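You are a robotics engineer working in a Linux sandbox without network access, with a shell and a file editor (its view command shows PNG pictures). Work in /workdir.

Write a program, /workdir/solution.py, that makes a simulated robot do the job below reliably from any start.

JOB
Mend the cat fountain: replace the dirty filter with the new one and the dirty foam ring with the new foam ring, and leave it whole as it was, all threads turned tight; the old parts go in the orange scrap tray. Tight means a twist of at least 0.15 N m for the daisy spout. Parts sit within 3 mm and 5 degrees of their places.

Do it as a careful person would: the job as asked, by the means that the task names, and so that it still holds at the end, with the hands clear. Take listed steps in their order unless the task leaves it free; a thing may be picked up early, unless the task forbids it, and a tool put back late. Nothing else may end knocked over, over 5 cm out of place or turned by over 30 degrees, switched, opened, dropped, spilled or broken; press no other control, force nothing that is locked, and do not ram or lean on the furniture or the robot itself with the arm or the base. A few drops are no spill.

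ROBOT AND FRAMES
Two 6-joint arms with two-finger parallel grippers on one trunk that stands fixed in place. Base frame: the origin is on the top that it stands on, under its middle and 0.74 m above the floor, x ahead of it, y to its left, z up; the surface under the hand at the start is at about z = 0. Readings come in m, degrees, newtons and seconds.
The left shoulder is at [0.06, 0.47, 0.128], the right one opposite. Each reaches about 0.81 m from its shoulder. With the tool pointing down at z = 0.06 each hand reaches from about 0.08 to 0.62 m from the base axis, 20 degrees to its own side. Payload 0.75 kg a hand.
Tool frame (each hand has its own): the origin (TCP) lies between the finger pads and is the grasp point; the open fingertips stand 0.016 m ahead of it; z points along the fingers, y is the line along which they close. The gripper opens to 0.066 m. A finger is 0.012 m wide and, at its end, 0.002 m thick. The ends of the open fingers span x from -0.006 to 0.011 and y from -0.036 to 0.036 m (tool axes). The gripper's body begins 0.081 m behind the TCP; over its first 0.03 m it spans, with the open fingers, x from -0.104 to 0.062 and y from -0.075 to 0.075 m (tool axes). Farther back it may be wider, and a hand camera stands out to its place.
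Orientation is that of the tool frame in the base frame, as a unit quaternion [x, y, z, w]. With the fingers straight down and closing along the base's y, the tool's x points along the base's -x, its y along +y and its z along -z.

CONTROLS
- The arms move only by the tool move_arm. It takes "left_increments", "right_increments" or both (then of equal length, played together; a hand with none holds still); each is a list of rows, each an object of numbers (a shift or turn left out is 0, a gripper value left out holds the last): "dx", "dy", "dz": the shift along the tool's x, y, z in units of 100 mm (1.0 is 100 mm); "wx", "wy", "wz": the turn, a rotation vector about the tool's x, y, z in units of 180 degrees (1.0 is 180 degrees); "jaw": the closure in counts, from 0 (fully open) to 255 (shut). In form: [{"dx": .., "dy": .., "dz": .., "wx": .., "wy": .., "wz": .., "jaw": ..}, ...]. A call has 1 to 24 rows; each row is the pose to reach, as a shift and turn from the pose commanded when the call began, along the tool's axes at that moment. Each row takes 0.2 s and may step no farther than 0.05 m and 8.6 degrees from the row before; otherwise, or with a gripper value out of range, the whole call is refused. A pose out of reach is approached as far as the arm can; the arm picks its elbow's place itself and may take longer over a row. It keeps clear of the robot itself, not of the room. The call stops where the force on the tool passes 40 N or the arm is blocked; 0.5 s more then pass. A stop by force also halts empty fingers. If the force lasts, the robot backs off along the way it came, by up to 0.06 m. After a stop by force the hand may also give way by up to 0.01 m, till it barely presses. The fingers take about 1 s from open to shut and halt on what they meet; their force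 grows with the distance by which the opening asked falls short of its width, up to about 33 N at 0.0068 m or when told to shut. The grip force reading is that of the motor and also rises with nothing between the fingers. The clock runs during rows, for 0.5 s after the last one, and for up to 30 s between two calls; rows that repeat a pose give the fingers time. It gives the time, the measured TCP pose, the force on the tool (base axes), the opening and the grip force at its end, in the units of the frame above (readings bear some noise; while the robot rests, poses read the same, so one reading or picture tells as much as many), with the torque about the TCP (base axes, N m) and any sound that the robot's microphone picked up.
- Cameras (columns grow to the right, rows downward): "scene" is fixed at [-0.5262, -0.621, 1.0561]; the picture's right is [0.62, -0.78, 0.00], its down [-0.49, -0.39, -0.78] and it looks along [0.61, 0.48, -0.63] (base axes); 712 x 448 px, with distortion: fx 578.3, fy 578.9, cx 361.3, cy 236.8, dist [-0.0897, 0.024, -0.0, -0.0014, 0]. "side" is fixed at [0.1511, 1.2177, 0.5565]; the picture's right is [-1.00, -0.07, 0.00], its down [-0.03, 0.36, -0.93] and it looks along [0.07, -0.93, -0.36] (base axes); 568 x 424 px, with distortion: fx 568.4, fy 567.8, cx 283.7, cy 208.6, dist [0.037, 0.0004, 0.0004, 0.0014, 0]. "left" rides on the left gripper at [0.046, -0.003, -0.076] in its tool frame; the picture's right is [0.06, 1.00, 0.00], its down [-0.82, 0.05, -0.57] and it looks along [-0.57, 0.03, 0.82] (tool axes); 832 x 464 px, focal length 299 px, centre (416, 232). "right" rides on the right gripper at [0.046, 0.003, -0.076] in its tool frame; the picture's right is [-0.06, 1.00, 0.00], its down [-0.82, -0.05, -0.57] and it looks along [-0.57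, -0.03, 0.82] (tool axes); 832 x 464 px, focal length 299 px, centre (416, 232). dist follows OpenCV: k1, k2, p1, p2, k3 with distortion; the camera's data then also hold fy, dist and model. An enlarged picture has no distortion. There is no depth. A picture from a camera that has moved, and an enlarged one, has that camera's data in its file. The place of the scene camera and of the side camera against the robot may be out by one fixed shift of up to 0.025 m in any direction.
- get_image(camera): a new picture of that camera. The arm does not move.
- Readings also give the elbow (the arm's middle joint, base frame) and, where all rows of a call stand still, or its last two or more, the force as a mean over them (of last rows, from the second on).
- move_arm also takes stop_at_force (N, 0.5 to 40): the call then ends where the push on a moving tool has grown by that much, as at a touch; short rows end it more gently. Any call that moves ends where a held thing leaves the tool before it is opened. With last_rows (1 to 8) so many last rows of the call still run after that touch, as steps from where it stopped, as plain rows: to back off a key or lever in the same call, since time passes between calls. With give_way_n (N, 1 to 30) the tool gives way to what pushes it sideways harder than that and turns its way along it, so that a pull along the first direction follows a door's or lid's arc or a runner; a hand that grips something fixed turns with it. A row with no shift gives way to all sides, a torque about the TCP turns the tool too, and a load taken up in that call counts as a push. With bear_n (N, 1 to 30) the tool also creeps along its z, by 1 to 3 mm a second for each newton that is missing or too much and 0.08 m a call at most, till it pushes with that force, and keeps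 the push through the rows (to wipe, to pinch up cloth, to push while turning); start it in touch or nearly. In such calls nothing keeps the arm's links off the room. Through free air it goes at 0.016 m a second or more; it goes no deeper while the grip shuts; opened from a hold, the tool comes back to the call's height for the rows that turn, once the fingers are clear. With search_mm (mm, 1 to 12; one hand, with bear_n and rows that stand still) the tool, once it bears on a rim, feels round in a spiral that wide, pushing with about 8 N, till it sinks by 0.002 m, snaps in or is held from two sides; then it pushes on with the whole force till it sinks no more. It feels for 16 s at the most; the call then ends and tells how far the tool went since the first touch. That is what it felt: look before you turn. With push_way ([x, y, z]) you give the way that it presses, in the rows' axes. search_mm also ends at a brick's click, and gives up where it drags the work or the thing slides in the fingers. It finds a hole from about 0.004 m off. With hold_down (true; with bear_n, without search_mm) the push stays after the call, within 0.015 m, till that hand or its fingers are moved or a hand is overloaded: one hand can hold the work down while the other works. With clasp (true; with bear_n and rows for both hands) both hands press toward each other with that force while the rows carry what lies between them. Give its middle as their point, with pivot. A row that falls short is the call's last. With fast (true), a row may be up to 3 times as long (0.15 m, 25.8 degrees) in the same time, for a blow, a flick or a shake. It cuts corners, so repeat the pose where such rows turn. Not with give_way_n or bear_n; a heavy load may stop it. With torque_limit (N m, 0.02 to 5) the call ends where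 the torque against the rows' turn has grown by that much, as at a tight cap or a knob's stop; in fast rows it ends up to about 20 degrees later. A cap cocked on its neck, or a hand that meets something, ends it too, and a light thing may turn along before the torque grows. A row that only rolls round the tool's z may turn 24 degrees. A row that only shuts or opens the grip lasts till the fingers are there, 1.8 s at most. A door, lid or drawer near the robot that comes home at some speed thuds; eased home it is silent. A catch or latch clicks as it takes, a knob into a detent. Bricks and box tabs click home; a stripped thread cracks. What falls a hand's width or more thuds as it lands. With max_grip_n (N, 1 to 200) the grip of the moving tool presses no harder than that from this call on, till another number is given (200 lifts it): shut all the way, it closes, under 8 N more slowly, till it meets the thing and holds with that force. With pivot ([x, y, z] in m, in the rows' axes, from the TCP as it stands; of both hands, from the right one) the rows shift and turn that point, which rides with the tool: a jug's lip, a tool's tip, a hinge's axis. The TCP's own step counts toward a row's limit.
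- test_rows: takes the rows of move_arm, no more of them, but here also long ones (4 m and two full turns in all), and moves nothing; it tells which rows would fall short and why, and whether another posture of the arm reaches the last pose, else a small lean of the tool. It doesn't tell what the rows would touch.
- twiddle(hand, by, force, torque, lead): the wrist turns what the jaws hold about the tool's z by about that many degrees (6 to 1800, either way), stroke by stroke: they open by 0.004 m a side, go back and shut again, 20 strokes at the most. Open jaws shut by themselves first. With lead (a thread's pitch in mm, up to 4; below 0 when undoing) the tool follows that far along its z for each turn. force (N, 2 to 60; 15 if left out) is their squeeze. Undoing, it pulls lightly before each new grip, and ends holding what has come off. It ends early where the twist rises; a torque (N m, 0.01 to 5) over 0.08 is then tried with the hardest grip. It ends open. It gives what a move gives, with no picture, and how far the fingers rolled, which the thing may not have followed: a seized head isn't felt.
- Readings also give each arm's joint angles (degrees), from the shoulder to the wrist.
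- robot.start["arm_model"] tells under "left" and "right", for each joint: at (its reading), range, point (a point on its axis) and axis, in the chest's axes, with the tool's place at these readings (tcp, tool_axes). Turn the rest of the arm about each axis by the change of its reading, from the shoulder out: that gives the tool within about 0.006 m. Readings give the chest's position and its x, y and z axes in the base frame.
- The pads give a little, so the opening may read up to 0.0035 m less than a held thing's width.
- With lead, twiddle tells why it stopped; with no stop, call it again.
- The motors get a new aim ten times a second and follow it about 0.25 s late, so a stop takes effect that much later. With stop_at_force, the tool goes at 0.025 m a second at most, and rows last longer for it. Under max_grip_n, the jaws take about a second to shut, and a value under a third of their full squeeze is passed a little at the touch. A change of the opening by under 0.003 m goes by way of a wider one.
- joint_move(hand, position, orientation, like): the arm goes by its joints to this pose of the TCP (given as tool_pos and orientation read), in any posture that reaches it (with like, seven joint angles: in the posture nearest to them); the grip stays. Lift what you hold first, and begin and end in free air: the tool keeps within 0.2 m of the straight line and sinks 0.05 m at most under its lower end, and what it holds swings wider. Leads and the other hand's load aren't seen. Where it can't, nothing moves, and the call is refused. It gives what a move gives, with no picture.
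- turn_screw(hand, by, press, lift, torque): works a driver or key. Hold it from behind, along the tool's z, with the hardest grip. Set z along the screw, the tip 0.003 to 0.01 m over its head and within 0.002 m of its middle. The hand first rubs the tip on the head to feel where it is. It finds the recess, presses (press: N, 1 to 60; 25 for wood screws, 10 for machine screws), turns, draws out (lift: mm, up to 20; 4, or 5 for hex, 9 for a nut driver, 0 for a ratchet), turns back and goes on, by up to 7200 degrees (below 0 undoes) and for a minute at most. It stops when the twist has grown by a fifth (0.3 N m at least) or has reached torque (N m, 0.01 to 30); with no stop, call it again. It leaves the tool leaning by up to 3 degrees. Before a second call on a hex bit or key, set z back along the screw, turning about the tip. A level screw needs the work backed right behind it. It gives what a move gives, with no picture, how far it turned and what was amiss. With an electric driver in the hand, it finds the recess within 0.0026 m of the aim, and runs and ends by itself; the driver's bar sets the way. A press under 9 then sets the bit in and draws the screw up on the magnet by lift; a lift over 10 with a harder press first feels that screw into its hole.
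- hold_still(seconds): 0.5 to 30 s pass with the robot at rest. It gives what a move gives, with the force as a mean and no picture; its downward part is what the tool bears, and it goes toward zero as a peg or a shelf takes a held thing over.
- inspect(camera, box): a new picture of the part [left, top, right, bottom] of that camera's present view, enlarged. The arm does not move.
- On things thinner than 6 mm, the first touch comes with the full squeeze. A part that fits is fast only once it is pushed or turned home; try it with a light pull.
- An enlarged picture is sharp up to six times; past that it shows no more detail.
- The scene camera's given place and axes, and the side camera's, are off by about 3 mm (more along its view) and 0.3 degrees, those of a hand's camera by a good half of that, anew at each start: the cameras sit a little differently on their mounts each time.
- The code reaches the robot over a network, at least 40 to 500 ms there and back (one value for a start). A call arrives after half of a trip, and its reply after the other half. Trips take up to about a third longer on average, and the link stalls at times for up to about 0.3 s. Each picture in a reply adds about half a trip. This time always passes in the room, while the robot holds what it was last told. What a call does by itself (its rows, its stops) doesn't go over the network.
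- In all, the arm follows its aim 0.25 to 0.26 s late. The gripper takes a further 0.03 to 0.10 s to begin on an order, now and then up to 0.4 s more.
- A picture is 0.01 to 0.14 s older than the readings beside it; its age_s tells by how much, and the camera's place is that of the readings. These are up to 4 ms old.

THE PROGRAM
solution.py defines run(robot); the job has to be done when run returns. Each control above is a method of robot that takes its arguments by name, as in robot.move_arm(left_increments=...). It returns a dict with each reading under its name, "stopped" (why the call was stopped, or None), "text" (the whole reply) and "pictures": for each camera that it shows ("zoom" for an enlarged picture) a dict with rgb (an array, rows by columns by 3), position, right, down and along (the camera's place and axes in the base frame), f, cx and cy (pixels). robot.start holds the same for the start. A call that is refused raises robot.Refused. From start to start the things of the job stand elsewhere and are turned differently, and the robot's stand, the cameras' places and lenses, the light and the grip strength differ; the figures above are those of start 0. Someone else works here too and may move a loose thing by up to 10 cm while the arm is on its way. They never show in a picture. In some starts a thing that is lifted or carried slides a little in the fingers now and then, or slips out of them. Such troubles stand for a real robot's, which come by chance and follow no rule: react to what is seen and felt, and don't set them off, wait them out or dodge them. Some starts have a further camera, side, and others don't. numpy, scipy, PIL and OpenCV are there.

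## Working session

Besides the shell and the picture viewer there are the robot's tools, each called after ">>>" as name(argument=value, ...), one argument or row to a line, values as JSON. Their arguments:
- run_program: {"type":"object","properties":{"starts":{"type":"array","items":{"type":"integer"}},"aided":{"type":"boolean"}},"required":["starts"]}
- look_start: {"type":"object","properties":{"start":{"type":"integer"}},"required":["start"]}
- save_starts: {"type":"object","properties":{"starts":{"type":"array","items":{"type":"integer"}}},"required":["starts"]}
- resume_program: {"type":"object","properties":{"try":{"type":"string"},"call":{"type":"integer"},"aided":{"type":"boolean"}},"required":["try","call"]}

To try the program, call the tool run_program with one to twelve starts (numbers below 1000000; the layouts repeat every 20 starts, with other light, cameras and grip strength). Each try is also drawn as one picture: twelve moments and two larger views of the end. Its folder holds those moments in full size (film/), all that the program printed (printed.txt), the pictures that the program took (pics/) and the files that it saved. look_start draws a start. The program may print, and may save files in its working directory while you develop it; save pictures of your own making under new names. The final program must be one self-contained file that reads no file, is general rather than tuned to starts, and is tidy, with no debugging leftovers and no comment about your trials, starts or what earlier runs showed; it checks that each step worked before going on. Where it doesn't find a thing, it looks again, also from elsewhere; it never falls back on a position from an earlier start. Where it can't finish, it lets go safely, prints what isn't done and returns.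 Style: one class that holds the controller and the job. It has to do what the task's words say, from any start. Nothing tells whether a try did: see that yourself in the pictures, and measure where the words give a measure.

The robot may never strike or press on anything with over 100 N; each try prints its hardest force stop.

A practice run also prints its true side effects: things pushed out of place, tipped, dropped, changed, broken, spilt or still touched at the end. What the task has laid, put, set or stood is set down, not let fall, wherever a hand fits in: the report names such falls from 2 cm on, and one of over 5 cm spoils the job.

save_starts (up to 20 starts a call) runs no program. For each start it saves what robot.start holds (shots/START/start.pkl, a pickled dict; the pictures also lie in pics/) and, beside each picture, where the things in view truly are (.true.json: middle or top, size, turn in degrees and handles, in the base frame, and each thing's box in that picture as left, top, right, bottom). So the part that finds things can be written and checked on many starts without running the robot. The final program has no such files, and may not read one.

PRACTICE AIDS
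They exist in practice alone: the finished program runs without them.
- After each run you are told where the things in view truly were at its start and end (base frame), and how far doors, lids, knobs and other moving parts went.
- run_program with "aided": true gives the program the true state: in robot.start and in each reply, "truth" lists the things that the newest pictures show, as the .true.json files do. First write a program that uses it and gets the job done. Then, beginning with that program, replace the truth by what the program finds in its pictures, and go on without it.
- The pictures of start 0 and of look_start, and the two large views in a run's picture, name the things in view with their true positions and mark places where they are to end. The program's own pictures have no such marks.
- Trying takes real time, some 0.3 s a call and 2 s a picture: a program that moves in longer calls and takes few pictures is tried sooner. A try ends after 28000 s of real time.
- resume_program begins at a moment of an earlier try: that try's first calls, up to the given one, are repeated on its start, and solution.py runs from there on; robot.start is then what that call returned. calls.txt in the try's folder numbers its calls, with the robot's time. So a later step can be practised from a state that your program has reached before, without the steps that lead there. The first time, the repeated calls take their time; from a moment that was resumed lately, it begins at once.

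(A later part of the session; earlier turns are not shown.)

```bash
cd /workdir/dev; sed -n '/def line(self/,/def sinking/p' k_kin.py | tail -n +11; cat k_see.py
```

```text
            path.append(q)
        return path

    def sweep(self, hand, place, tool, step):
        """Motor angles to the pose with all joints turning evenly, and the tool rising or sinking evenly where it can."""
        arm, q, goal, start = self.arms[hand], self.joints(hand), self.goal(hand, place, tool), self.pose(hand)[0]
        poses = [self.chain(hand, way + arm.offsets)[:2] for way in np.linspace(q, goal, 9)]
        length, angle = np.sum([(np.linalg.norm(b[0] - a[0]), np.linalg.norm(self.turn_of(a[1].T @ b[1])))
                                for a, b in zip(poses, poses[1:])], 0)
        path = []
        for s in self.shares(max(length / step, angle / (6.5 * DEG))):
            even = q + s * (goal - q)
            at, axes = self.chain(hand, even + arm.offsets)[:2]
            level = self.joints_for(hand, np.r_[at[:2], start[2] + s * (place[2] - start[2])], axes, even, 0)
            path.append(even if level is None else level)
        return path

    def move(self, hand, place, tool, step=0.03):
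        self.drive(hand, self.line(hand, place, tool, step))

    def swing(self, hand, place, tool, step=0.04):
        self.drive(hand, self.sweep(hand, place, tool, step))

    def settle(self, hand, place, tool, within=0.0008, path=None):
        """Go to a pose in free air and trim the motors' sag until the readings agree with it."""
        arm = self.arms[hand]
        path = path or self.line(hand, place, tool, 0.02)
        for _ in range(4):
            self.drive(hand, path, fade=6)
            miss, path = path[-1] - self.joints(hand), path[-1:]
            arm.bias = arm.bias + 0.8 * miss
            if np.linalg.norm((place - self.pose(hand)[0]) * [1, 1, 0.3]) < within and np.abs(miss).max() < 0.7 * DEG:
                break

    def glide(self, hand, place, tool, stride=0.015, pace=0.004):
        """Go straight up or down in strides, each corrected by what the last one missed.
        Gives False where the push on its way down outgrows the joints' own drag."""
        arm = self.arms[hand]
        path = self.line(hand, place, tool, min(pace, stride), eased=False)
        down, trims = place[2] < self.pose(hand)[0][2], [(arm.bias, arm.play)] * 2
        for part in np.array_split(path, int(np.ceil(len(path) * min(pace / stride, 1)))) + [path[-1:]] * 2:
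            way, height = np.clip((part[-1] - self.joints(hand)) / (0.1 * DEG), -1, 1), self.pose(hand)[0][2]
            if (height - place[2]) * (1 if down else -1) < 0.0012:
                break
            self.drive(hand, part)
            miss, push = part[-1] - self.joints(hand), self.state[hand + "_ft_force"][2]
            lag = self.pose(hand)[0][2] - self.chain(hand, part[-1] + arm.offsets)[0][2]
            if down and push > np.percentile(arm.drags[-25:], 75) + TOUCH and lag > 0.001:
                arm.bias, arm.play = trims[-2]
                self.bear(hand)
                return False
            if height - self.pose(hand)[0][2] > 0.7 * stride:
                arm.drags.append(push)
            trims.append((arm.bias, arm.play))
            arm.play = np.clip(arm.play + 0.4 * miss * way, 0.5 * PLAY, 1.6 * PLAY)
            arm.bias = arm.bias + 0.4 * miss
        return True

    def sinking(self, hand):
    # ---------------------------------------------------------------- finding round parts by their edges

    def new_part(self, profile, marks, face, fine=(), zone=(0, 99, -1), **facts):
        corners = np.array(profile, float)
        solid = cv2.fillPoly(np.zeros((400, 480), np.uint8), [np.round((corners + [0, 50]) * 2).astype(np.int32)], 1)
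        depth, away = (cv2.distanceTransform(mask, cv2.DIST_L2, 5) for mask in (solid, 1 - solid))
        sides = np.roll(corners, -1, 0) - corners
        normals = sides[:, ::-1] * [1, -1]
        edges = [(corner, normals[i - 1], normals[i]) for i, corner in enumerate(corners)
                 if zone[0] < corner[0] < zone[1] and corner[1] > zone[2] and tuple(corner) not in marks
                 and sides[i - 1] @ normals[i] > 0]
        edges += [(np.array(mark), UP[1:], -UP[1:]) for mark in marks]
        points, faces, ranges = [], [], []
        for (radius, height), *beside in edges:
            count = int(np.clip(2.5 * radius, 20, 120))
            outward = self.heading(np.arange(count) * 2 * np.pi / count).T
            points.append(np.c_[radius * outward, np.full(count, height)] / 1000)
            faces.append([np.c_[r * outward, np.full(count, z)] for r, z in beside])
            ranges += [0.14 if (radius, height) in fine else np.inf] * count
        patch = [np.r_[r * self.heading(a), face[2]] / 1000 for r in np.linspace(face[0], face[1], 3) for a in np.arange(19) / 3]
        return SimpleNamespace(field=(away - depth) / 2000, points=np.vstack(points), faces=np.hstack(faces),
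                               ranges=np.array(ranges), patch=np.array(patch), face=np.array(face) / 1000,
                               radius=corners[:, 0].max() / 1000, height=corners[:, 1].max() / 1000, **facts)

    def distance(self, name, pose, points):
        """How far points are from a part's surface; below zero inside it."""
        local = (points - pose[0]) @ pose[1]
        field = self.parts[name].field
        row, column = (local[..., 2] + 0.05) * 2000 + 0.5, np.hypot(local[..., 0], local[..., 1]) * 2000 + 0.5
        return field[np.clip(row, 0, field.shape[0] - 1).astype(int), np.minimum(column, field.shape[1] - 1).astype(int)]

    def finger_points(self, gap, side):
        return np.array([(x, side * (gap / 2 + y), z) for z, *xs, thick in FINGER for x in xs for y in (0, thick)])

    def prepare(self, view):
        """The view with a white-balanced image, its edges and a mask of what the fingers leave in sight."""
        view = SimpleNamespace(**vars(view))
        view.image = view.rgb.astype(np.float32) * self.arms[view.hand].balance
        view.soft = cv2.GaussianBlur(np.sqrt(view.image + 10), (0, 0), 0.7)
        slope = cv2.Sobel(view.soft, -1, 1, 0, scale=0.25) + 1j * cv2.Sobel(view.soft, -1, 0, 1, scale=0.25)
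        grain = (slope ** 2).sum(2)
        grain /= np.abs(grain) + 0.25
        hidden = np.zeros(view.rgb.shape[:2], np.uint8)
        for side in (-1, 1):
            pixels = self.project(view, view.tcp + self.finger_points(view.gap, side) @ view.tool.T)
            cv2.fillConvexPoly(hidden, cv2.convexHull(np.clip(pixels, -4000, 4000).astype(np.int32)), 1)
        hidden[[0, -1]] = hidden[:, [0, -1]] = 1
        view.clear = (1 - cv2.dilate(hidden, np.ones((9, 9)))).astype(np.float32)
        view.grain = cv2.GaussianBlur(np.dstack([grain.real, grain.imag]) * view.clear[..., None], (0, 0), 1.0)
        return view

    @staticmethod
    def sample(image, pixels):
        flat = np.asarray(pixels, np.float32).reshape(len(pixels), -1, 2)
        values = cv2.remap(image, flat[..., 0], flat[..., 1], cv2.INTER_LINEAR)
        return values.reshape(pixels.shape[:-1] + image.shape[2:])

    def in_sight(self, view, points, solids):
        """Which points are hidden neither by the fingers nor by these (name, pose) solids."""
        seen = self.sample(view.clear, self.project(view, points)) > 0.5
        rays = view.place - points
        along = points[:, None] + (rays / np.linalg.norm(rays, axis=1)[:, None])[:, None] * np.arange(0.002, 0.11, 0.0025)[:, None]
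        for name, pose in solids:
            seen &= self.distance(name, pose, along).min(1) > -0.0006
        return seen

    def contour(self, view, name, pose, others):
        """The points of a part that show as edges in a view, in the part's own axes."""
        part, (place, axes) = self.parts[name], pose
        facing = (part.faces * ((view.place - place) @ axes - part.points)).sum(2) > 0
        points = part.points[(facing[0] != facing[1]) & (part.ranges > np.linalg.norm(view.place - place))]
        return points[self.in_sight(view, place + points @ axes.T, [(name, pose), *others])] if len(points) else points

    def drawn(self, view, pose, points):
        """The pixels of contour points, and the contour's normals there."""
        pixels, ahead = (self.project(view, pose[0] + (points + k * np.cross(UP, points)) @ pose[1].T) for k in (0, 0.01))
        return pixels, (ahead - pixels)[:, ::-1] * [1, -1] / np.linalg.norm(ahead - pixels, axis=1)[:, None]

    def snap(self, view, name, pose, reach, others):
        """Shift a pose sideways, by up to reach, to where most edges run along its contour. Gives their share and the pose."""
        points = self.contour(view, name, pose, others)
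        if len(points) < 20:
            return 0.0, pose
        pixels, normals = self.drawn(view, pose, points)
        middle = pose[0] + pose[1][:, 2] * self.parts[name].face[2]
        span = int(min(reach * view.f / np.linalg.norm(middle - view.place), 60)) + 1
        grain = cv2.copyMakeBorder(view.grain, *[span] * 4, cv2.BORDER_CONSTANT)
        votes = sum(grain[row:row + 2 * span + 1, column:column + 2 * span + 1] @ np.float32([x * x - y * y, 2 * x * y])
                    for (column, row), (x, y) in zip(np.round(pixels).astype(int), normals)) / len(points)
        shift = np.array(np.unravel_index(votes.argmax(), votes.shape))[::-1] - span
        return votes.max(), (pose[0] + self.on_level(view, self.project(view, middle) + shift, middle[2]) - middle, pose[1])

    def edge_offsets(self, view, pixels, normals, window):
        """For each pixel, how far along its normal the likeliest edge lies, and how strong that is."""
        steps = np.arange(-np.ceil(2.5 * window) - 1, np.ceil(2.5 * window) + 1.5, 0.5)
        across = normals[:, ::-1] * [1, -1]
        strips = np.stack([self.sample(view.soft, pixels[:, None] + k * across[:, None] + steps[:, None] * normals[:, None])
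                           for k in (-1.5, 0, 1.5)])
        line = strips.mean(0)
        strength = np.linalg.norm(line[:, 2:] - line[:, :-2], axis=2)
        askew = np.linalg.norm(strips[2] - strips[0], axis=2)[:, 1:-1] / 3
        before, here, after = strength[:, :-2], strength[:, 1:-1], strength[:, 2:]
        offsets = steps[2:-2] + 0.25 * (after - before) / np.maximum(2 * here - before - after, 1e-6)
        quality = np.where((here >= before) & (here > after), np.maximum(here - 1.5 * askew[:, 1:-1], 0), 0)
        best = (np.sqrt(quality) * np.exp(-0.5 * (steps[2:-2] / window) ** 2)).argmax(1)
        rows = np.arange(len(pixels))
        return np.clip(offsets[rows, best], steps[0], steps[-1]), quality[rows, best]

    def fit_part(self, views, name, pose, spread, others=(), windows=(4, 3, 2, 1.5, 1.2)):
        """Lay a part's contour on the edges in the views. spread: how far its middle may be from the given pose along
        the base's axes, and how far its axis may lean. Gives the pose, the share of the contour found and its length."""
        part, middle = self.parts[name], UP * self.parts[name].face[2]
        spread = np.r_[spread[:3], spread[3], spread[3]]
        x, support, count = np.zeros(5), 0.0, 0

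        def posed(x):
            axes = pose[1] @ self.turn([x[3], x[4], 0])
            return pose[0] + x[:3] + (pose[1] - axes) @ middle, axes

        def pixels_at(x, view, points):
            place, axes = posed(x)
            return self.project(view, place + points @ axes.T)

        for window in windows:
            rows, offsets, strengths = [], [], []
            for view in views:
                points = self.contour(view, name, posed(x), others)
                if not len(points):
                    continue
                pixels, normals = self.drawn(view, posed(x), points)
                offset, strength = self.edge_offsets(view, pixels, normals, window)
                rows.append(np.stack([((pixels_at(x + d, view, points) - pixels) * normals).sum(1) / 1e-5
                                      for d in np.eye(5) * 1e-5], 1))
                offsets.append(offset)
                strengths.append(strength)
            if sum(map(len, rows)) < 12:
                return SimpleNamespace(pose=pose, support=0.0, count=0)
            rows, offsets, strengths = np.vstack(rows), np.concatenate(offsets), np.concatenate(strengths)
            step = np.zeros(5)
            for _ in range(5):
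                weights = strengths / (strengths + 0.4) / (1 + ((offsets - rows @ step) / (0.5 * window)) ** 2) / 2
                step = np.linalg.solve(rows.T @ (rows * weights[:, None]) + np.diag(spread ** -2.0),
                                       rows.T @ (weights * offsets) - x / spread ** 2)
            x = x + step
            support = np.mean(np.exp(-0.5 * (offsets - rows @ step) ** 2) * np.minimum(strengths / 0.3, 1))
            count = len(rows)
        return SimpleNamespace(pose=posed(x), support=support, count=count)

    @staticmethod
    def chroma(colours):
        """Red and blue against green, as logarithms: the same in light and shade."""
        logs = np.log(colours + 12)
        return logs[..., [0, 2]] - logs[..., 1:2]

    def likeness(self, name, colours):
        """From 0 to 1, how much colours look like a part's."""
        own = np.array(self.parts[name].colour)
        miss = self.chroma(colours) - own
        size = np.linalg.norm(own)
        along = miss @ own / max(size, 1e-6)
        return np.exp(-0.5 * (((miss ** 2).sum(-1) - along ** 2) / (0.06 + 0.13 * size) ** 2 + (along / (0.06 + 0.3 * size)) ** 2))

    def likeness_at(self, view, name, pose, others):
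        """How much the face of a part, if it lay at this pose, has that part's colour."""
        if self.parts[name].colour is None:
            return 1.0
        points = pose[0] + self.parts[name].patch @ pose[1].T
        points = points[self.in_sight(view, points, [(name, pose), *others])]
        return self.likeness(name, np.median(self.sample(view.image, self.project(view, points)), 0)) if len(points) > 5 else 0.0

    def solids(self, *leave_out):
        return [(name, pose) for name, pose in self.poses.items() if name not in leave_out]

    def best_fit(self, views, name, guesses, reach):
        """The best proof of a part in the views near any of the (pose, spread) guesses, or None."""
        others = self.solids(name)
        snapped = [(*self.snap(views[-1], name, pose, reach, others), spread) for pose, spread in guesses]
        fits = []
        for _, pose, spread in sorted(snapped, key=lambda s: -s[0])[:5]:
            for _ in range(2 * (name == BOWL)):
                pose = self.snap(views[-1], name, pose, 0.006, others)[1]
            fit = self.fit_part(views, name, pose, spread, others)
            fit.likeness = max(self.likeness_at(view, name, fit.pose, others) for view in views)
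            if fit.support > 0.5 and fit.count >= 25 and fit.likeness > 0.15:
                fits.append(fit)
        return max(fits, key=lambda fit: fit.support, default=None)

    def flatten(self, view, image, centre, reach, z, cell):
        """An image laid on the level z round centre, and the points of its cells."""
        steps = np.arange(-reach, reach + cell / 2, cell)
        points = np.stack(np.broadcast_arrays(centre[0] + steps[:, None], centre[1] + steps, z), -1)
        return self.sample(image, self.project(view, points)), points

    def colour_spots(self, view, name, centre, reach, count=4):
        """Pixels of the patches round centre that have a part's colour and about its size."""
        part, cell = self.parts[name], 0.002
        colours, points = self.flatten(view, view.image, centre, reach + 0.05, part.face[2], cell)
        clear = self.sample(view.clear, self.project(view, points))
        alike = (self.likeness(name, colours) * clear * np.minimum(colours.max(2) / 50, 1)).astype(np.float32)
        size = part.face[1] / cell
        votes = cv2.GaussianBlur(alike, (0, 0), 0.5 * size) - 1.2 * cv2.GaussianBlur(alike, (0, 0), 1.5 * size)
        peaks = (votes == cv2.dilate(votes, np.ones((11, 11)))) & (votes > 0.04)
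        peaks &= np.linalg.norm(points[..., :2] - centre[:2], axis=2) < reach
        return self.project(view, points[peaks][np.argsort(-votes[peaks])[:count]])

    def ways_to_lie(self, view, name, pixel, flat):
        """The (pose, spread) guesses for a part whose face shows at this pixel."""
        face, guesses = UP * self.parts[name].face[2], []
        for foot in (0.0, 0.004, 0.011, 0.02, 0.03, 0.04, 0.05, 0.062):
            middle = self.on_level(view, pixel, foot + face[2])
            outward = (middle - self.poses[BOWL][0]) * [1, 1, 0]
            if foot < 0.005 and np.linalg.norm(outward) > 0.08:
                guesses.append(((middle - face, np.eye(3)), [0.005, 0.005, 0.001, DEG]))
            if not flat and (0.03 if foot > 0.01 else 0.07) < np.linalg.norm(outward) < 0.115:
                for lean in (-15 * DEG, 0, 15 * DEG):
                    axes = self.turn(np.cross(UP, outward) * lean / np.linalg.norm(outward))
                    guesses.append(((middle - axes @ face, axes), [0.005, 0.005, 0.006, 8 * DEG]))
        return guesses

    def has_room(self, name, pose):
        """Whether a part could lie so, without being inside another."""
        part = self.parts[name]
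        points = pose[0] + np.vstack([part.patch - UP * depth for depth in (0.003, 0.008)]) @ pose[1].T
        return (np.linalg.norm((pose[0] - self.poses[BOWL][0])[:2]) > part.radius
                and all(np.mean(self.distance(other, place, points) < 0.001) < (0.4 if other == BOWL else 0.12)
                        for other, place in self.solids(name)))

    def spot_part(self, views, name, centre, reach, flat=False):
        """Find a loose part in the views, within reach of centre."""
        fits = [self.best_fit(views, name, self.ways_to_lie(views[-1], name, pixel, flat), 0.016)
                for pixel in self.colour_spots(views[-1], name, centre, reach)]
        fits = [fit for fit in fits if fit and fit.support > 0.65 and fit.count >= 40 and self.has_room(name, fit.pose)]
        return max(fits, key=lambda fit: fit.support * fit.likeness ** 0.2, default=None)
```

```bash
cd /workdir/dev; cat k_map.py
```

```text
    # ---------------------------------------------------------------- the table and what stands on it

    def look_round(self, hand, radius=0.22, sides=(-20, 15, 48, 78), pitch=0.0):
        """Pictures from above everything, from the hand's own side to the middle of the table."""
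        shoulder = self.arms[hand].shoulder
        for side in sides:
            yaw = -np.sign(shoulder[1]) * side * DEG
            place = np.r_[shoulder + (radius + 0.001 * abs(side)) * self.heading(yaw), 0.3]
            self.swing(hand, place, self.downward(yaw, (pitch - 0.25 * abs(side)) * DEG))
            yield self.snapshot(hand)

    def look_all_over(self):
        """Views of the whole table, as far as the hands reach."""
        for radius, pitch in ((0.2, 30), (0.24, 0)):
            for hand in self.by_nearness(self.poses[BOWL][0]):
                self.use(hand)
                self.rise(hand)
                yield from self.look_round(hand, radius, (90, 55, 20, -20), pitch)

    def find_fountain(self, views):
        """The fountain's rough place. The pictures taken are added to views."""
        for radius, sides in ((0.22, (78, 48, 15, -20)), (0.3, (-5, 30, 62, 90)), (0.16, (100, 70, 40, 10))):
            fresh = []
            for hand in HANDS:
                self.use(hand)
                fresh += self.look_round(hand, radius, sides)
            views += fresh
            sightings = list(filter(None, (self.find_dashes(view, UP * self.parts[DISH].seat) for view in fresh)))
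            if sightings:
                return max(sightings, key=lambda seen: len(seen.pixels)).middle
        raise Trouble("the fountain is nowhere to be seen")

    def survey(self):
        """Find the fountain, calibrate both arms on it, then map the table."""
        for hand in HANDS[::-1]:
            self.park(hand)
        for _ in range(3):
            views, dishes = [], {}
            centre = self.find_fountain(views)
            for hand in self.by_nearness(centre)[::-1]:
                self.use(hand)
                dishes[hand] = self.calibrate(hand, centre, views)
            if all(dish is not None for dish in dishes.values()):
                break
        else:
            raise Trouble("the arms cannot be calibrated")
        self.put_bowl(self.reconcile(dishes))
        self.main = self.by_nearness(self.poses[BOWL][0])[0]
        views = [self.place_view(view) for view in views]
        self.see_tray(views)
        self.map_room(views)
        for name in (NEW_FILTER, NEW_FOAM):
            self.spot_in_any(views, name)

    def map_points(self):
        return MAP_CORNER + np.moveaxis(np.indices(MAP_SHAPE), 0, -1) * MAP_CELL

    def bare_table(self, view, wood):
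        """Mask of the pixels that show bare wood."""
        tint, size = self.chroma(view.image), np.linalg.norm(wood)
        along, across = tint @ wood / size ** 2, np.abs(tint @ (wood[::-1] * [1, -1])) / size
        bare = (along > 0.4) & (along < 2.4) & (across < 0.05 + 0.15 * along * size) & (view.image[..., 0] > 45)
        return cv2.morphologyEx(bare.astype(np.float32), cv2.MORPH_OPEN, np.ones((3, 3))) * view.clear

    def map_room(self, views):
        """Space is free where bare wood was seen through it, and above such space. Keeps the distance to the rest."""
        points, votes = self.map_points(), np.zeros(MAP_SHAPE)
        for hand in HANDS:
            own = [view for view in views if view.hand == hand]
            wood = np.median(np.vstack([self.chroma(view.rgb[:150:8, ::8] * self.arms[hand].balance).reshape(-1, 2)
                                        for view in own if view.place[2] > 0.33]), 0)
            for view in map(self.prepare, own):
                rays = points - view.place
                steep = -rays[..., 2] > 0.35 * np.linalg.norm(rays, axis=-1)
                votes += self.sample(self.bare_table(view, wood), self.project(view, points)) * steep
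        free = np.maximum.accumulate(votes > [0.9] + np.zeros(MAP_SHAPE) + 0.9 * (points[..., 2] > 0), axis=2)
        free |= np.linalg.norm((points - self.poses[BOWL][0])[..., :2], axis=-1) < 0.115
        if self.tray is not None:
            free |= (np.abs((points - self.tray[0]) @ self.tray[1])[..., :2] < TRAY_HALF + 0.025).all(-1)
        free[..., -2:] |= (np.linalg.norm(points[..., :2], axis=-1) > 0.06)[..., -2:]
        self.room = distance_transform_edt(free, sampling=MAP_CELL)

    def room_at(self, points):
        """How far points are from the things that are known only from the map."""
        cells = np.moveaxis((np.asarray(points) - MAP_CORNER) / MAP_CELL, -1, 0)
        return map_coordinates(self.room, cells.reshape(3, -1), order=1, mode="nearest").reshape(cells.shape[1:]) - 0.005

    def see_tray(self, views):
        """Find the orange tray in the views; keeps its place and turn. Gives whether it was found."""
        cell, orange = 0.004, None
        middle, reach = (np.array([0.25, 0.0]), 0.6) if self.tray is None else (self.tray[0], 0.3)
        for view in map(self.prepare, views):
            colours, points = self.flatten(view, view.image, middle, reach, TRAY_RIM * 0.7, cell)
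            weight = self.sample(view.clear, self.project(view, points))
            weight *= ((view.place[2] / np.linalg.norm(points - view.place, axis=2)) ** 4) * (self.in_front(view, points))
            red = self.chroma(colours)[..., 0] > 0.5
            orange = np.dstack([weight * red, weight]) + (0 if orange is None else orange)
        if orange is None:
            return False
        proof = ((2 * orange[..., 0] - orange[..., 1]) / (orange[..., 1] + 0.01)).astype(np.float32)
        steps = np.stack(np.meshgrid(*[np.arange(-32, 33) * cell] * 2, indexing="ij"), -1)
        best = (0.22, None)
        for yaw in np.arange(0, 180, 4) * DEG:
            outside = (np.abs(steps @ self.turn(UP * yaw)[:2, :2]) - TRAY_HALF).max(2)
            shape = np.where(outside < 0.02, np.clip(-outside / cell, -1, 1), 0) * (outside > -0.025)
            shape = (shape / np.abs(shape).sum()).astype(np.float32)
            votes = 2 * cv2.filter2D(proof, -1, shape) - cv2.filter2D(np.abs(proof), -1, np.abs(shape))
            votes *= cv2.filter2D(np.maximum(proof, 0), -1, np.maximum(shape, 0)) > 0.14
            if self.tray is not None and abs(self.heading(yaw) @ self.tray[1][:2, 0]) > np.cos(5 * DEG):
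                votes *= 1 + 0.1 * np.exp(-0.5 * (np.linalg.norm((points - middle)[..., :2], axis=2) / 0.008) ** 2)
            if votes.max() > best[0]:
                place = points[np.unravel_index(votes.argmax(), votes.shape)]
                best = (votes.max(), (np.r_[place[:2], TRAY_FLOOR], self.turn(UP * yaw)))
        self.tray = best[1] or self.tray
        return best[1] is not None

    def in_front(self, view, points):
        """Which of these points of the table are not hidden by the fountain or by what the hand holds."""
        arm, seen = self.arms[view.hand], np.ones(points.shape[:-1], bool)
        for name, (place, _) in self.solids():
            part, place = self.parts[name], view.tcp + view.tool @ arm.in_hand[0] if name == arm.holds else place
            for z in (place[2], place[2] + part.height * 0.7):
                crossing = view.place + (points - view.place) * np.clip((z - view.place[2]) / (points[..., 2:] - view.place[2]), 0, 1)
                seen &= np.linalg.norm((crossing - place)[..., :2], axis=-1) > part.radius + 0.003
        return seen

    def spot_in_any(self, views, name):
        """Note where a loose part lies, if the views agree on a place. Gives whether they do."""
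        fits = list(filter(None, (self.spot_part([view], name, view.place, 0.35, flat=True) for view in map(self.prepare, views[::2]))))
        places = np.array([fit.pose[0] for fit in fits]).reshape(-1, 3)
        near = np.linalg.norm(places[:, None] - places, axis=2) < 0.012
        weights = np.array([fit.support ** 3 * fit.count for fit in fits])
        if fits and near[(near @ weights).argmax()].sum() >= 2:
            self.poses[name] = fits[(near[(near @ weights).argmax()] * weights).argmax()].pose
        return name in self.poses

    # ---------------------------------------------------------------- planning

    def hand_points(self, opening):
        """Points all over the fingers and the body of the hand, in tool axes."""
        points = []
        for z in np.arange(TIP, -0.076, -0.004):
            low, high, thick = (np.interp(-z, -FINGER[:, 0], FINGER[:, k]) for k in (1, 2, 3))
            points += [(x, side * (opening / 2 + y), z) for side in (-1, 1) for x in np.linspace(low, high, 4)
                       for y in (0, thick / 2, thick)]
        for low, high in HAND_BOXES:
            points += list(np.stack(np.meshgrid(*np.linspace(low, high, 6).T), -1).reshape(-1, 3))
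        return np.array(points)

    def tray_distance(self, points):
        """How far points are from the tray's walls."""
        local = (points - self.tray[0]) @ self.tray[1]
        across = np.abs((np.abs(local[..., :2]) - TRAY_HALF + 0.004).max(-1)) - 0.004
        return np.hypot(np.maximum(across, 0), np.maximum(points[..., 2] - TRAY_RIM, 0)) + np.minimum(across, 0)

    def crowding(self, name, points, place, tool):
        """The cost of bringing the hand down to this pose round a part: it grows as other things come near."""
        points = place + points @ tool.T
        points = np.vstack([points, points[::3] + UP * 0.015, points[::3] + UP * 0.03])
        gaps = [self.distance(other, pose, points).min() for other, pose in self.solids(name, *self.stack * (name in self.stack))]
        gaps += [points[points[:, 2] > 0.01, 2].min()]
        if self.tray is not None:
            gaps.append(self.tray_distance(points).min())
        unknown = self.room_at(points[points[:, 2] > 0.06]).min()
        return (np.maximum(0, 1 - np.array(gaps) / 0.012) ** 2).sum() * 8 + max(0, 1 - unknown / 0.04) ** 2 * 3

    def easiest(self, hand, name, opening, choices):
        """Of the (place, tool, cost) choices, the reachable one that leaves the hand most room."""
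        points, best = self.hand_points(opening), (np.inf, None)
        costs = [cost + self.crowding(name, points, place, tool) for place, tool, cost in choices]
        for i in np.argsort(costs):
            place, tool, _ = choices[i]
            if costs[i] >= best[0]:
                break
            q = self.joints_for(hand, place, tool, spare=6 * DEG)
            if q is not None and self.joints_for(hand, self.overhead(hand, place), tool, q) is not None:
                best = min(best, (costs[i] + 0.3 * (q[5] / np.pi) ** 2, i))
        if best[1] is None:
            raise Trouble(f"the {hand} hand cannot reach for the {name}")
        return choices[best[1]][:2]

    def overhead(self, hand, place):
        """The point over this place at which the hand, and what it holds, pass above the fountain."""
        arm = self.arms[hand]
        top = max((pose[0][2] + self.parts[name].height for name, pose in self.solids(arm.holds)), default=0.2)
        return np.r_[place[:2], max(top + 0.016 + (TIP if arm.holds is None else arm.in_hand[0][2]), 0.135, place[2])]

    def lean_for(self, hand, place):
        """The least outward lean of the tool with which the hand reaches this place; None if none does."""
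        for lean in (0, -10, -20):
            tool = self.downward(self.bearing(hand, place), lean * DEG)
            if self.joints_for(hand, np.r_[place[:2], 0.14], tool, spare=12 * DEG) is not None:
                return lean * DEG
        return None

    def choose_spot(self, name, hands):
        """A clear spot on the table for a part, that these hands reach. It is kept free of other parts from now on."""
        radius, purpose = self.parts[name].radius, name if len(hands) == 1 else "handing over"
        points = self.map_points()[..., 0, :].reshape(-1, 3)
        points = points[(np.abs(points[:, 0] - 0.25) < 0.175) & (np.abs(points[:, 1]) < 0.555)]
        taken = [(pose[0], self.parts[other].radius + 0.01 * (other == BOWL)) for other, pose in self.solids(name)]
        taken += [spot for other, spot in self.spots.items() if other != purpose]
        gaps = np.min([self.room_at(points)] + [np.linalg.norm((points - place)[:, :2], axis=1) - size for place, size in taken], 0)
        if self.tray is not None:
            gaps = np.minimum(gaps, (np.abs((points - self.tray[0]) @ self.tray[1])[:, :2] - TRAY_HALF).max(1))
        reaches = np.array([np.linalg.norm(points[:, :2] - self.arms[hand].shoulder, axis=1) for hand in hands])
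        merit = np.minimum(gaps - radius, 0.04) + 2 * np.minimum(gaps - radius - 0.012, 0)
        merit += 0.5 * np.minimum(self.room_at(points + UP * 0.12) - 0.12, 0) - 0.03 * np.linalg.norm(points - self.poses[BOWL][0], axis=1)
        merit -= (0.25 * np.maximum(reaches - 0.52, 0) + 0.5 * np.maximum(0.24 - reaches, 0)).sum(0)
        leaning = len(hands) > 1
        for i in np.argsort(-merit):
            if gaps[i] > radius and reaches[:, i].max() < (0.66 if leaning else 0.53):
                if all(self.lean_for(hand, points[i]) is not None for hand in hands):
                    self.spots[purpose] = (points[i], radius)
                    return points[i]
        raise Trouble(f"the table has no room for the {name}")

    def route(self, hand, place, tool):
        """Motor angles for a level move, straight or in an arc, whichever keeps farther from things."""
        arm, points, routes = self.arms[hand], self.hand_points(self.gap(hand))[::7], []
        if arm.holds:
            points = np.vstack([points, arm.in_hand[0] + self.parts[arm.holds].points[::7] @ arm.in_hand[1].T])
        for path in (self.line(hand, place, tool, 0.03), self.sweep(hand, place, tool, 0.03)):
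            poses = [self.chain(hand, q + arm.offsets)[:2] for q in path]
            room = np.array([min(self.room_at(at + points @ axes.T).min(), np.linalg.norm(at[:2] - arm.shoulder) - 0.15)
                             for at, axes in poses])
            routes.append((np.mean(np.maximum(0, 0.06 - room) ** 2), len(routes), path))
        return min(routes)[2]

    def rise(self, hand):
        """Go straight up to where the hand passes above the fountain."""
        place, tool = self.pose(hand)
        clear = self.overhead(hand, place)
        while clear[2] > place[2] + 0.004 and self.joints_for(hand, clear, tool, self.joints(hand), spare=0) is None:
            clear[2] -= 0.004
        if clear[2] > place[2] + 0.004:
            self.move(hand, clear, tool, step=0.02)

    def travel(self, hand, place, tool, within=None):
        """Go over everything to the point above a place; within asks for that precision there."""
        self.use(hand)
        self.rise(hand)
        place = self.overhead(hand, place)
        path = self.route(hand, place, tool)
        if within:
            self.settle(hand, place, tool, within, path)
        else:
            self.drive(hand, path)

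    def park(self, hand):
        """Draw the hand up and back to its own side."""
        arm = self.arms[hand]
        if BOWL in self.poses:
            self.rise(hand)
        place, bearing = self.pose(hand)[0], self.bearing(hand, self.pose(hand)[0])
        if np.linalg.norm(place[:2] - arm.shoulder) > 0.36 and self.room is None:
            self.move(hand, np.r_[arm.shoulder + 0.3 * self.heading(bearing), max(place[2], 0.25)], self.downward(bearing), step=0.04)
        self.swing(hand, np.r_[arm.shoulder + [0.22, 0], 0.28], self.downward(0))
        arm.parked = True

    def use(self, hand):
        """Get the other hand out of this one's way."""
        for other, arm in self.arms.items():
            if other != hand and not arm.parked:
                self.park(other)
        self.arms[hand].parked = False

    def put_bowl(self, centre):
        """Note the bowl's place, and with it that of all that sits on its riser."""
        self.poses[BOWL] = (np.r_[centre[:2], 0], np.eye(3))
        for name in self.stack:
            axes = self.aligned(self.poses[name][1], UP) if name in self.poses else np.eye(3)
            self.poses[name] = (np.r_[centre[:2], self.parts[name].seat], axes)
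```

```bash
cd /workdir/dev; sed -n 1,260p k_job.py
```

```text
    # ---------------------------------------------------------------- keeping track of the parts

    def note(self, name, pose):
        """Keep a part's measured pose. Its turn about its own axis does not show, and stays as it was."""
        self.poses[name] = (pose[0], self.aligned(self.poses.get(name, pose)[1], pose[1][:, 2]))

    def by_the_bowl(self, name):
        return np.linalg.norm((self.poses[name][0] - self.poses[BOWL][0])[:2]) < 0.108

    def see_bowl(self, view, reach=0.0):
        """Measure the fountain's place, by the dish while that is on, else by the bowl's rim. Gives whether it was seen."""
        if DISH in self.stack:
            found = self.find_dashes(view, self.poses[DISH][0])
            if found:
                self.put_bowl(found.middle)
        else:
            steps, (place, axes) = np.arange(-reach, reach + 0.001, 0.04), self.poses[BOWL]
            found = self.best_fit([view], BOWL, [((place + [x, y, 0], axes), [0.004, 0.004, 0.0005, 0.2 * DEG])
                                                 for x in steps for y in steps], 0.025)
            if found:
                self.put_bowl(found.pose[0])
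        return found is not None

    def see(self, views, name, centre, reach=0.0):
        """Measure a part where it is thought to be or, failing that, within reach of centre. Gives whether it was seen."""
        if name == BOWL or name in self.stack:
            return self.see_bowl(views[-1]) or (reach > 0 and self.see_bowl(views[-1], reach))
        if name == DISH:
            found = self.find_dashes(views[-1], self.poses[DISH][0] * [1, 1, 0])
            if found:
                self.note(name, (np.r_[found.middle, 0], np.eye(3)))
            return found is not None
        found = None
        if name in self.poses:
            spread = [0.004, 0.004, 0.005, 6 * DEG] if self.by_the_bowl(name) else [0.004, 0.004, 0.0015, DEG]
            found = self.best_fit(views, name, [(self.poses[name], spread)], 0.015)
        if reach and (found is None or found.support < 0.75):
            found = max(filter(None, (found, self.spot_part(views, name, centre, reach))), key=lambda fit: fit.support, default=None)
        if found:
            self.note(name, found.pose)
        return found is not None

    def see_held(self, hand):
        """Check that the hand still holds its part, and measure how that sits in the fingers. Gives the view."""
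        arm, view = self.arms[hand], self.look(hand)
        name, (place, axes) = arm.holds, self.poses[arm.holds]
        if not self.grips(hand, name):
            raise Trouble(f"the {name} has left the {hand} hand")
        if name == DISH:
            found = self.find_dashes(view, place)
        else:
            spread = [0.002, 0.002, 0.002, (0.3 if name == SPOUT else 4) * DEG]
            found = self.best_fit([view], name, [((place + view.tool[:, 2] * shift, axes), spread)
                                                 for shift in (0, -0.003, 0.003, -0.006, 0.006)], 0.008)
        if found:
            self.note(name, found.pose)
            arm.in_hand = self.compose(self.inverse((view.tcp, view.tool)), self.poses[name])
        return view

    def grips(self, hand, name):
        return abs(self.gap(hand) - self.parts[name].width + 0.001) < 0.005

    def circle(self, centre):
        """Views of a place from above and from several sides."""
        hand = self.by_nearness(centre)[0]
        for side, back in ((0, 0.05), (60, 0.08), (-60, 0.08), (0, 0.16), (120, 0.06), (-120, 0.06)):
            poses = (self.viewpoint(hand, centre, side * DEG, back + more, 0.19, (8 - 200 * more) * DEG) for more in (0, 0.06, 0.12))
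            pose = next(filter(None, poses), None)
            if pose:
                self.travel(hand, *pose)
                yield self.look(hand)

    def search(self, name):
        """Look for a part where it was last, then in the bowl, then all over the table."""
        for centre in [self.poses[known][0] for known in dict.fromkeys((name, BOWL)) if known in self.poses]:
            for view in self.circle(centre):
                if self.see([view], name, centre, 0.16):
                    return
        if not any(self.see([view], name, view.place, 0.4) for view in map(self.prepare, self.look_all_over())):
            raise Trouble(f"the {name} is nowhere to be seen")

    def tray_views(self, hand):
        """Views of the tray from either side, past what the hand holds."""
        for side in (0.09, -0.09):
            aim = self.tray[0][:2] + side * self.heading(self.bearing(hand, self.tray[0]) + np.pi / 2)
            poses = (self.viewpoint(hand, aim, 0, back, z, pitch * DEG)
                     for back, z, pitch in ((0.05, 0.26, 0), (0.0, 0.26, 12), (0.09, 0.23, -10), (0.14, 0.2, -20)))
            pose = next(filter(None, poses), None)
            if pose:
                self.travel(hand, *pose)
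                yield self.look(hand)

    def find_tray(self, hand):
        """Look at the tray until two measures agree; where it is not seen, look all over the table."""
        for _ in range(4):
            before = self.tray
            if before is None or not self.see_tray(list(self.tray_views(hand))):
                self.tray = None
                if not self.see_tray(self.look_all_over()):
                    break
            elif np.linalg.norm(self.tray[0] - before[0]) < 0.02:
                return
        raise Trouble("the scrap tray is nowhere to be seen")

    # ---------------------------------------------------------------- taking and setting down

    def opening_for(self, name):
        return min(OPEN, self.parts[name].width + 0.012)

    def grasp_pose(self, name, tool):
        part, (foot, axes) = self.parts[name], self.poses[name]
        pads = foot + axes[:, 2] * (part.grip - PAD + 0.004 * abs(tool[:, 0] @ axes[:, 2]))
        return pads - tool @ [0.002 * (name in RINGS), 0, PAD], tool

    def plan_grasp(self, hand, name, lean):
        """The best grasp of a part, with the hand leaning against its axis by lean at least."""
        pitches = np.array([0, -10, 10, -20, 20] if name in RINGS else [0]) * DEG
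        tilt = self.aligned(np.eye(3), self.poses[name][1][:, 2] if self.lean_of(self.poses[name]) > 3 * DEG else UP)
        choices = []
        for yaw in self.bearing(hand, self.poses[name][0]) + np.arange(0, 360, 15) * DEG:
            for pitch in pitches[np.abs(pitches) >= min(-lean, pitches.max()) - DEG]:
                place, tool = self.grasp_pose(name, tilt @ self.downward(yaw, pitch))
                choices.append((place, tool, 3 * pitch ** 2 + 0.1 * (pitch > 0) + 2 * self.lean_of((place, tool)) ** 2))
        return self.easiest(hand, name, self.opening_for(name), choices)

    def view_grasp(self, hand, name, place, tool):
        """Measure a part, and the bowl if that is in the way, from over the grasp. Gives the views."""
        crowded, views = name not in self.stack and self.by_the_bowl(name), []
        for side in (-0.03, 0.03) if crowded else (0,):
            aside = self.overhead(hand, place + side * tool[:, 1] * [1, 1, 0])
            self.travel(hand, place if self.joints_for(hand, aside, tool) is None else aside, tool)
            views.append(self.look(hand))
        if crowded and not self.see(views, BOWL, None, 0.04):
            self.search(BOWL)
        if not self.see(views, name, self.poses[name][0], 0.12):
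            self.search(name)
        self.travel(hand, place, tool)
        return views

    def approach(self, hand, name, lean):
        """Bring the open fingers round a part."""
        self.set_fingers(hand, OPEN)
        for _ in range(4):
            (place, tool), (foot, axes), bowl = self.plan_grasp(hand, name, lean), self.poses[name], self.poses[BOWL][0]
            views = self.view_grasp(hand, name, place, tool)
            if (np.linalg.norm([self.poses[name][0] - foot, self.poses[BOWL][0] - bowl], axis=1).max() < 0.006
                    and self.poses[name][1][:, 2] @ axes[:, 2] > np.cos(5 * DEG)):
                break
        else:
            raise Trouble(f"the {name} does not stay in one place")
        hover = UP * (self.parts[name].height + 0.03 - self.parts[name].grip)
        if self.by_the_bowl(name) and name not in self.stack:
            hover[2] = max(hover[2], 0.1 - place[2])
        self.set_fingers(hand, self.opening_for(name))
        self.settle(hand, self.grasp_pose(name, tool)[0] + hover, tool)
        if name not in self.stack:
            before = self.poses[name][0]
            if not self.see(views + [self.look(hand)], name, before) or np.linalg.norm(self.poses[name][0] - before) > 0.008:
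                raise Trouble(f"the {name} is no longer under the hand")
        place = self.grasp_pose(name, tool)[0]
        if not self.glide(hand, place, tool, stride=0.008) and self.pose(hand)[0][2] > place[2] + 0.005:
            raise Trouble(f"the fingers cannot get round the {name}")

    def close_on(self, hand, name):
        self.set_fingers(hand, 0, self.parts[name].force)
        if not self.grips(hand, name):
            self.set_fingers(hand, self.opening_for(name))
            raise Trouble(f"the fingers missed the {name}")

    def caught(self, name):
        """Whether a ring hangs on the bowl's wall."""
        foot = self.poses[name][0] - self.poses[BOWL][0]
        return name in RINGS and abs(np.linalg.norm(foot[:2]) - 0.09) < 0.011 and foot[2] < self.parts[BOWL].face[2] - 0.004

    def work_loose(self, hand, name):
        """Ease the ring between the fingers up the bowl's wall in a light grip, following it as it yields."""
        (home, tool), heights = self.pose(hand), self.eased[name]
        while True:
            self.set_fingers(hand, self.parts[name].width - 0.004)
            self.move(hand, np.r_[home[:2], self.pose(hand)[0][2] + 0.002], tool, step=0.003)
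            self.call("hold_still", seconds=10)
            if not self.see([self.look(hand)], name, self.poses[name][0], 0.04):
                raise Trouble(f"the {name} is no longer under the hand")
            if not self.caught(name) and self.grips(hand, name):
                return
            self.set_fingers(hand, self.opening_for(name))
            heights.append(self.poses[name][0][2])
            if len(heights) > 8 and np.median(heights[-3:]) < np.median(heights[-9:-6]) + 0.004:
                raise Trouble(f"the {name} does not come off the bowl's wall")
            self.settle(hand, *self.grasp_pose(name, tool))

    def pick(self, hand, name, lean):
        """Take a part and lift it clear."""
        arm, part = self.arms[hand], self.parts[name]
        self.approach(hand, name, lean)
        if name == SPOUT and name in self.stack:
            self.unscrew(hand)
        else:
            if self.caught(name):
                self.work_loose(hand, name)
            self.close_on(hand, name)
        place, tool = self.pose(hand)
        foot, axes = self.compose(self.inverse((place, tool)), self.poses[name])
        arm.holds, arm.in_hand = name, (foot * [1, 0, 1], self.aligned(axes, axes[:, 2] * [1, 0, 1]))
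        if self.by_the_bowl(name):
            clear = place + UP * max(part.entry - self.poses[name][0][2], 0.005)
            self.stack = [other for other in self.stack if other != name]
            self.glide(hand, clear, tool, stride=0.012)
        self.rise(hand)
        self.see_held(hand)

    def carrying_pose(self, hand, foot, yaw):
        """The tool pose that holds its part upright, turned by yaw, with its foot there."""
        return self.compose((foot, self.turn(UP * yaw)), self.inverse(self.arms[hand].in_hand))

    def plan_setting(self, hand, foot):
        """The best turn in which to set the held part down there; dish and cage keep the one that they had."""
        name, yaws = self.arms[hand].holds, np.arange(-180, 180, 10) * DEG
        choices = [(*self.carrying_pose(hand, foot, yaw), 3 * abs(yaw) * (name in (DISH, CAGE))) for yaw in yaws]
        tool = self.easiest(hand, name, self.opening_for(name), choices)[1]
        return self.angle_of((tool @ self.arms[hand].in_hand[1])[:, 0])

    def lower(self, hand, foot, yaw, start):
        """Lower the held part, from this height of its foot on, until it rests. Gives how far above foot it does."""
        place, tool = self.carrying_pose(hand, foot, yaw)
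        self.settle(hand, place + UP * (start - foot[2]), tool)
        self.glide(hand, place - UP * 0.006, tool, stride=0.002 if self.arms[hand].holds == SPOUT else 0.003)
        return self.pose(hand)[0][2] - place[2]

    def release(self, hand):
        """Let go of the part where it rests, and go up."""
        arm, (place, tool) = self.arms[hand], self.pose(hand)
        name, arm.holds = arm.holds, None
        self.poses[name] = self.compose((place, tool), arm.in_hand)
        self.bear(hand)
        self.set_fingers(hand, self.opening_for(name))
        self.glide(hand, place + UP * (self.parts[name].height + 0.024 - self.parts[name].grip), tool)
        self.rise(hand)
        self.set_fingers(hand, OPEN)

    def set_down(self, hand, foot):
        """Set the held part down on the table or in the tray."""
        name, yaw = self.arms[hand].holds, self.plan_setting(hand, foot)
        self.travel(hand, *self.carrying_pose(hand, foot, yaw))
        self.see_held(hand)
        self.move(hand, *self.carrying_pose(hand, foot + UP * 0.035, yaw), step=0.02)
        if self.lower(hand, foot, yaw, foot[2] + 0.018) > 0.009:
            self.spots[len(self.spots)] = (foot, self.parts[name].radius)
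            raise Trouble(f"something lies where the {name} was to go")
        self.release(hand)
        self.poses[name] = (np.r_[self.poses[name][0][:2], foot[2]], self.aligned(self.poses[name][1], UP))
        if not self.see([self.look(hand)], name, foot, 0.08):
            self.search(name)

    def lean_between(self, hand, name, goal):
        """The lean with which a hand carries a part from its place to goal; None if it cannot."""
        leans = [self.lean_for(hand, place) for place in (self.poses[name][0], goal)]
        return None if None in leans else min(leans)
```

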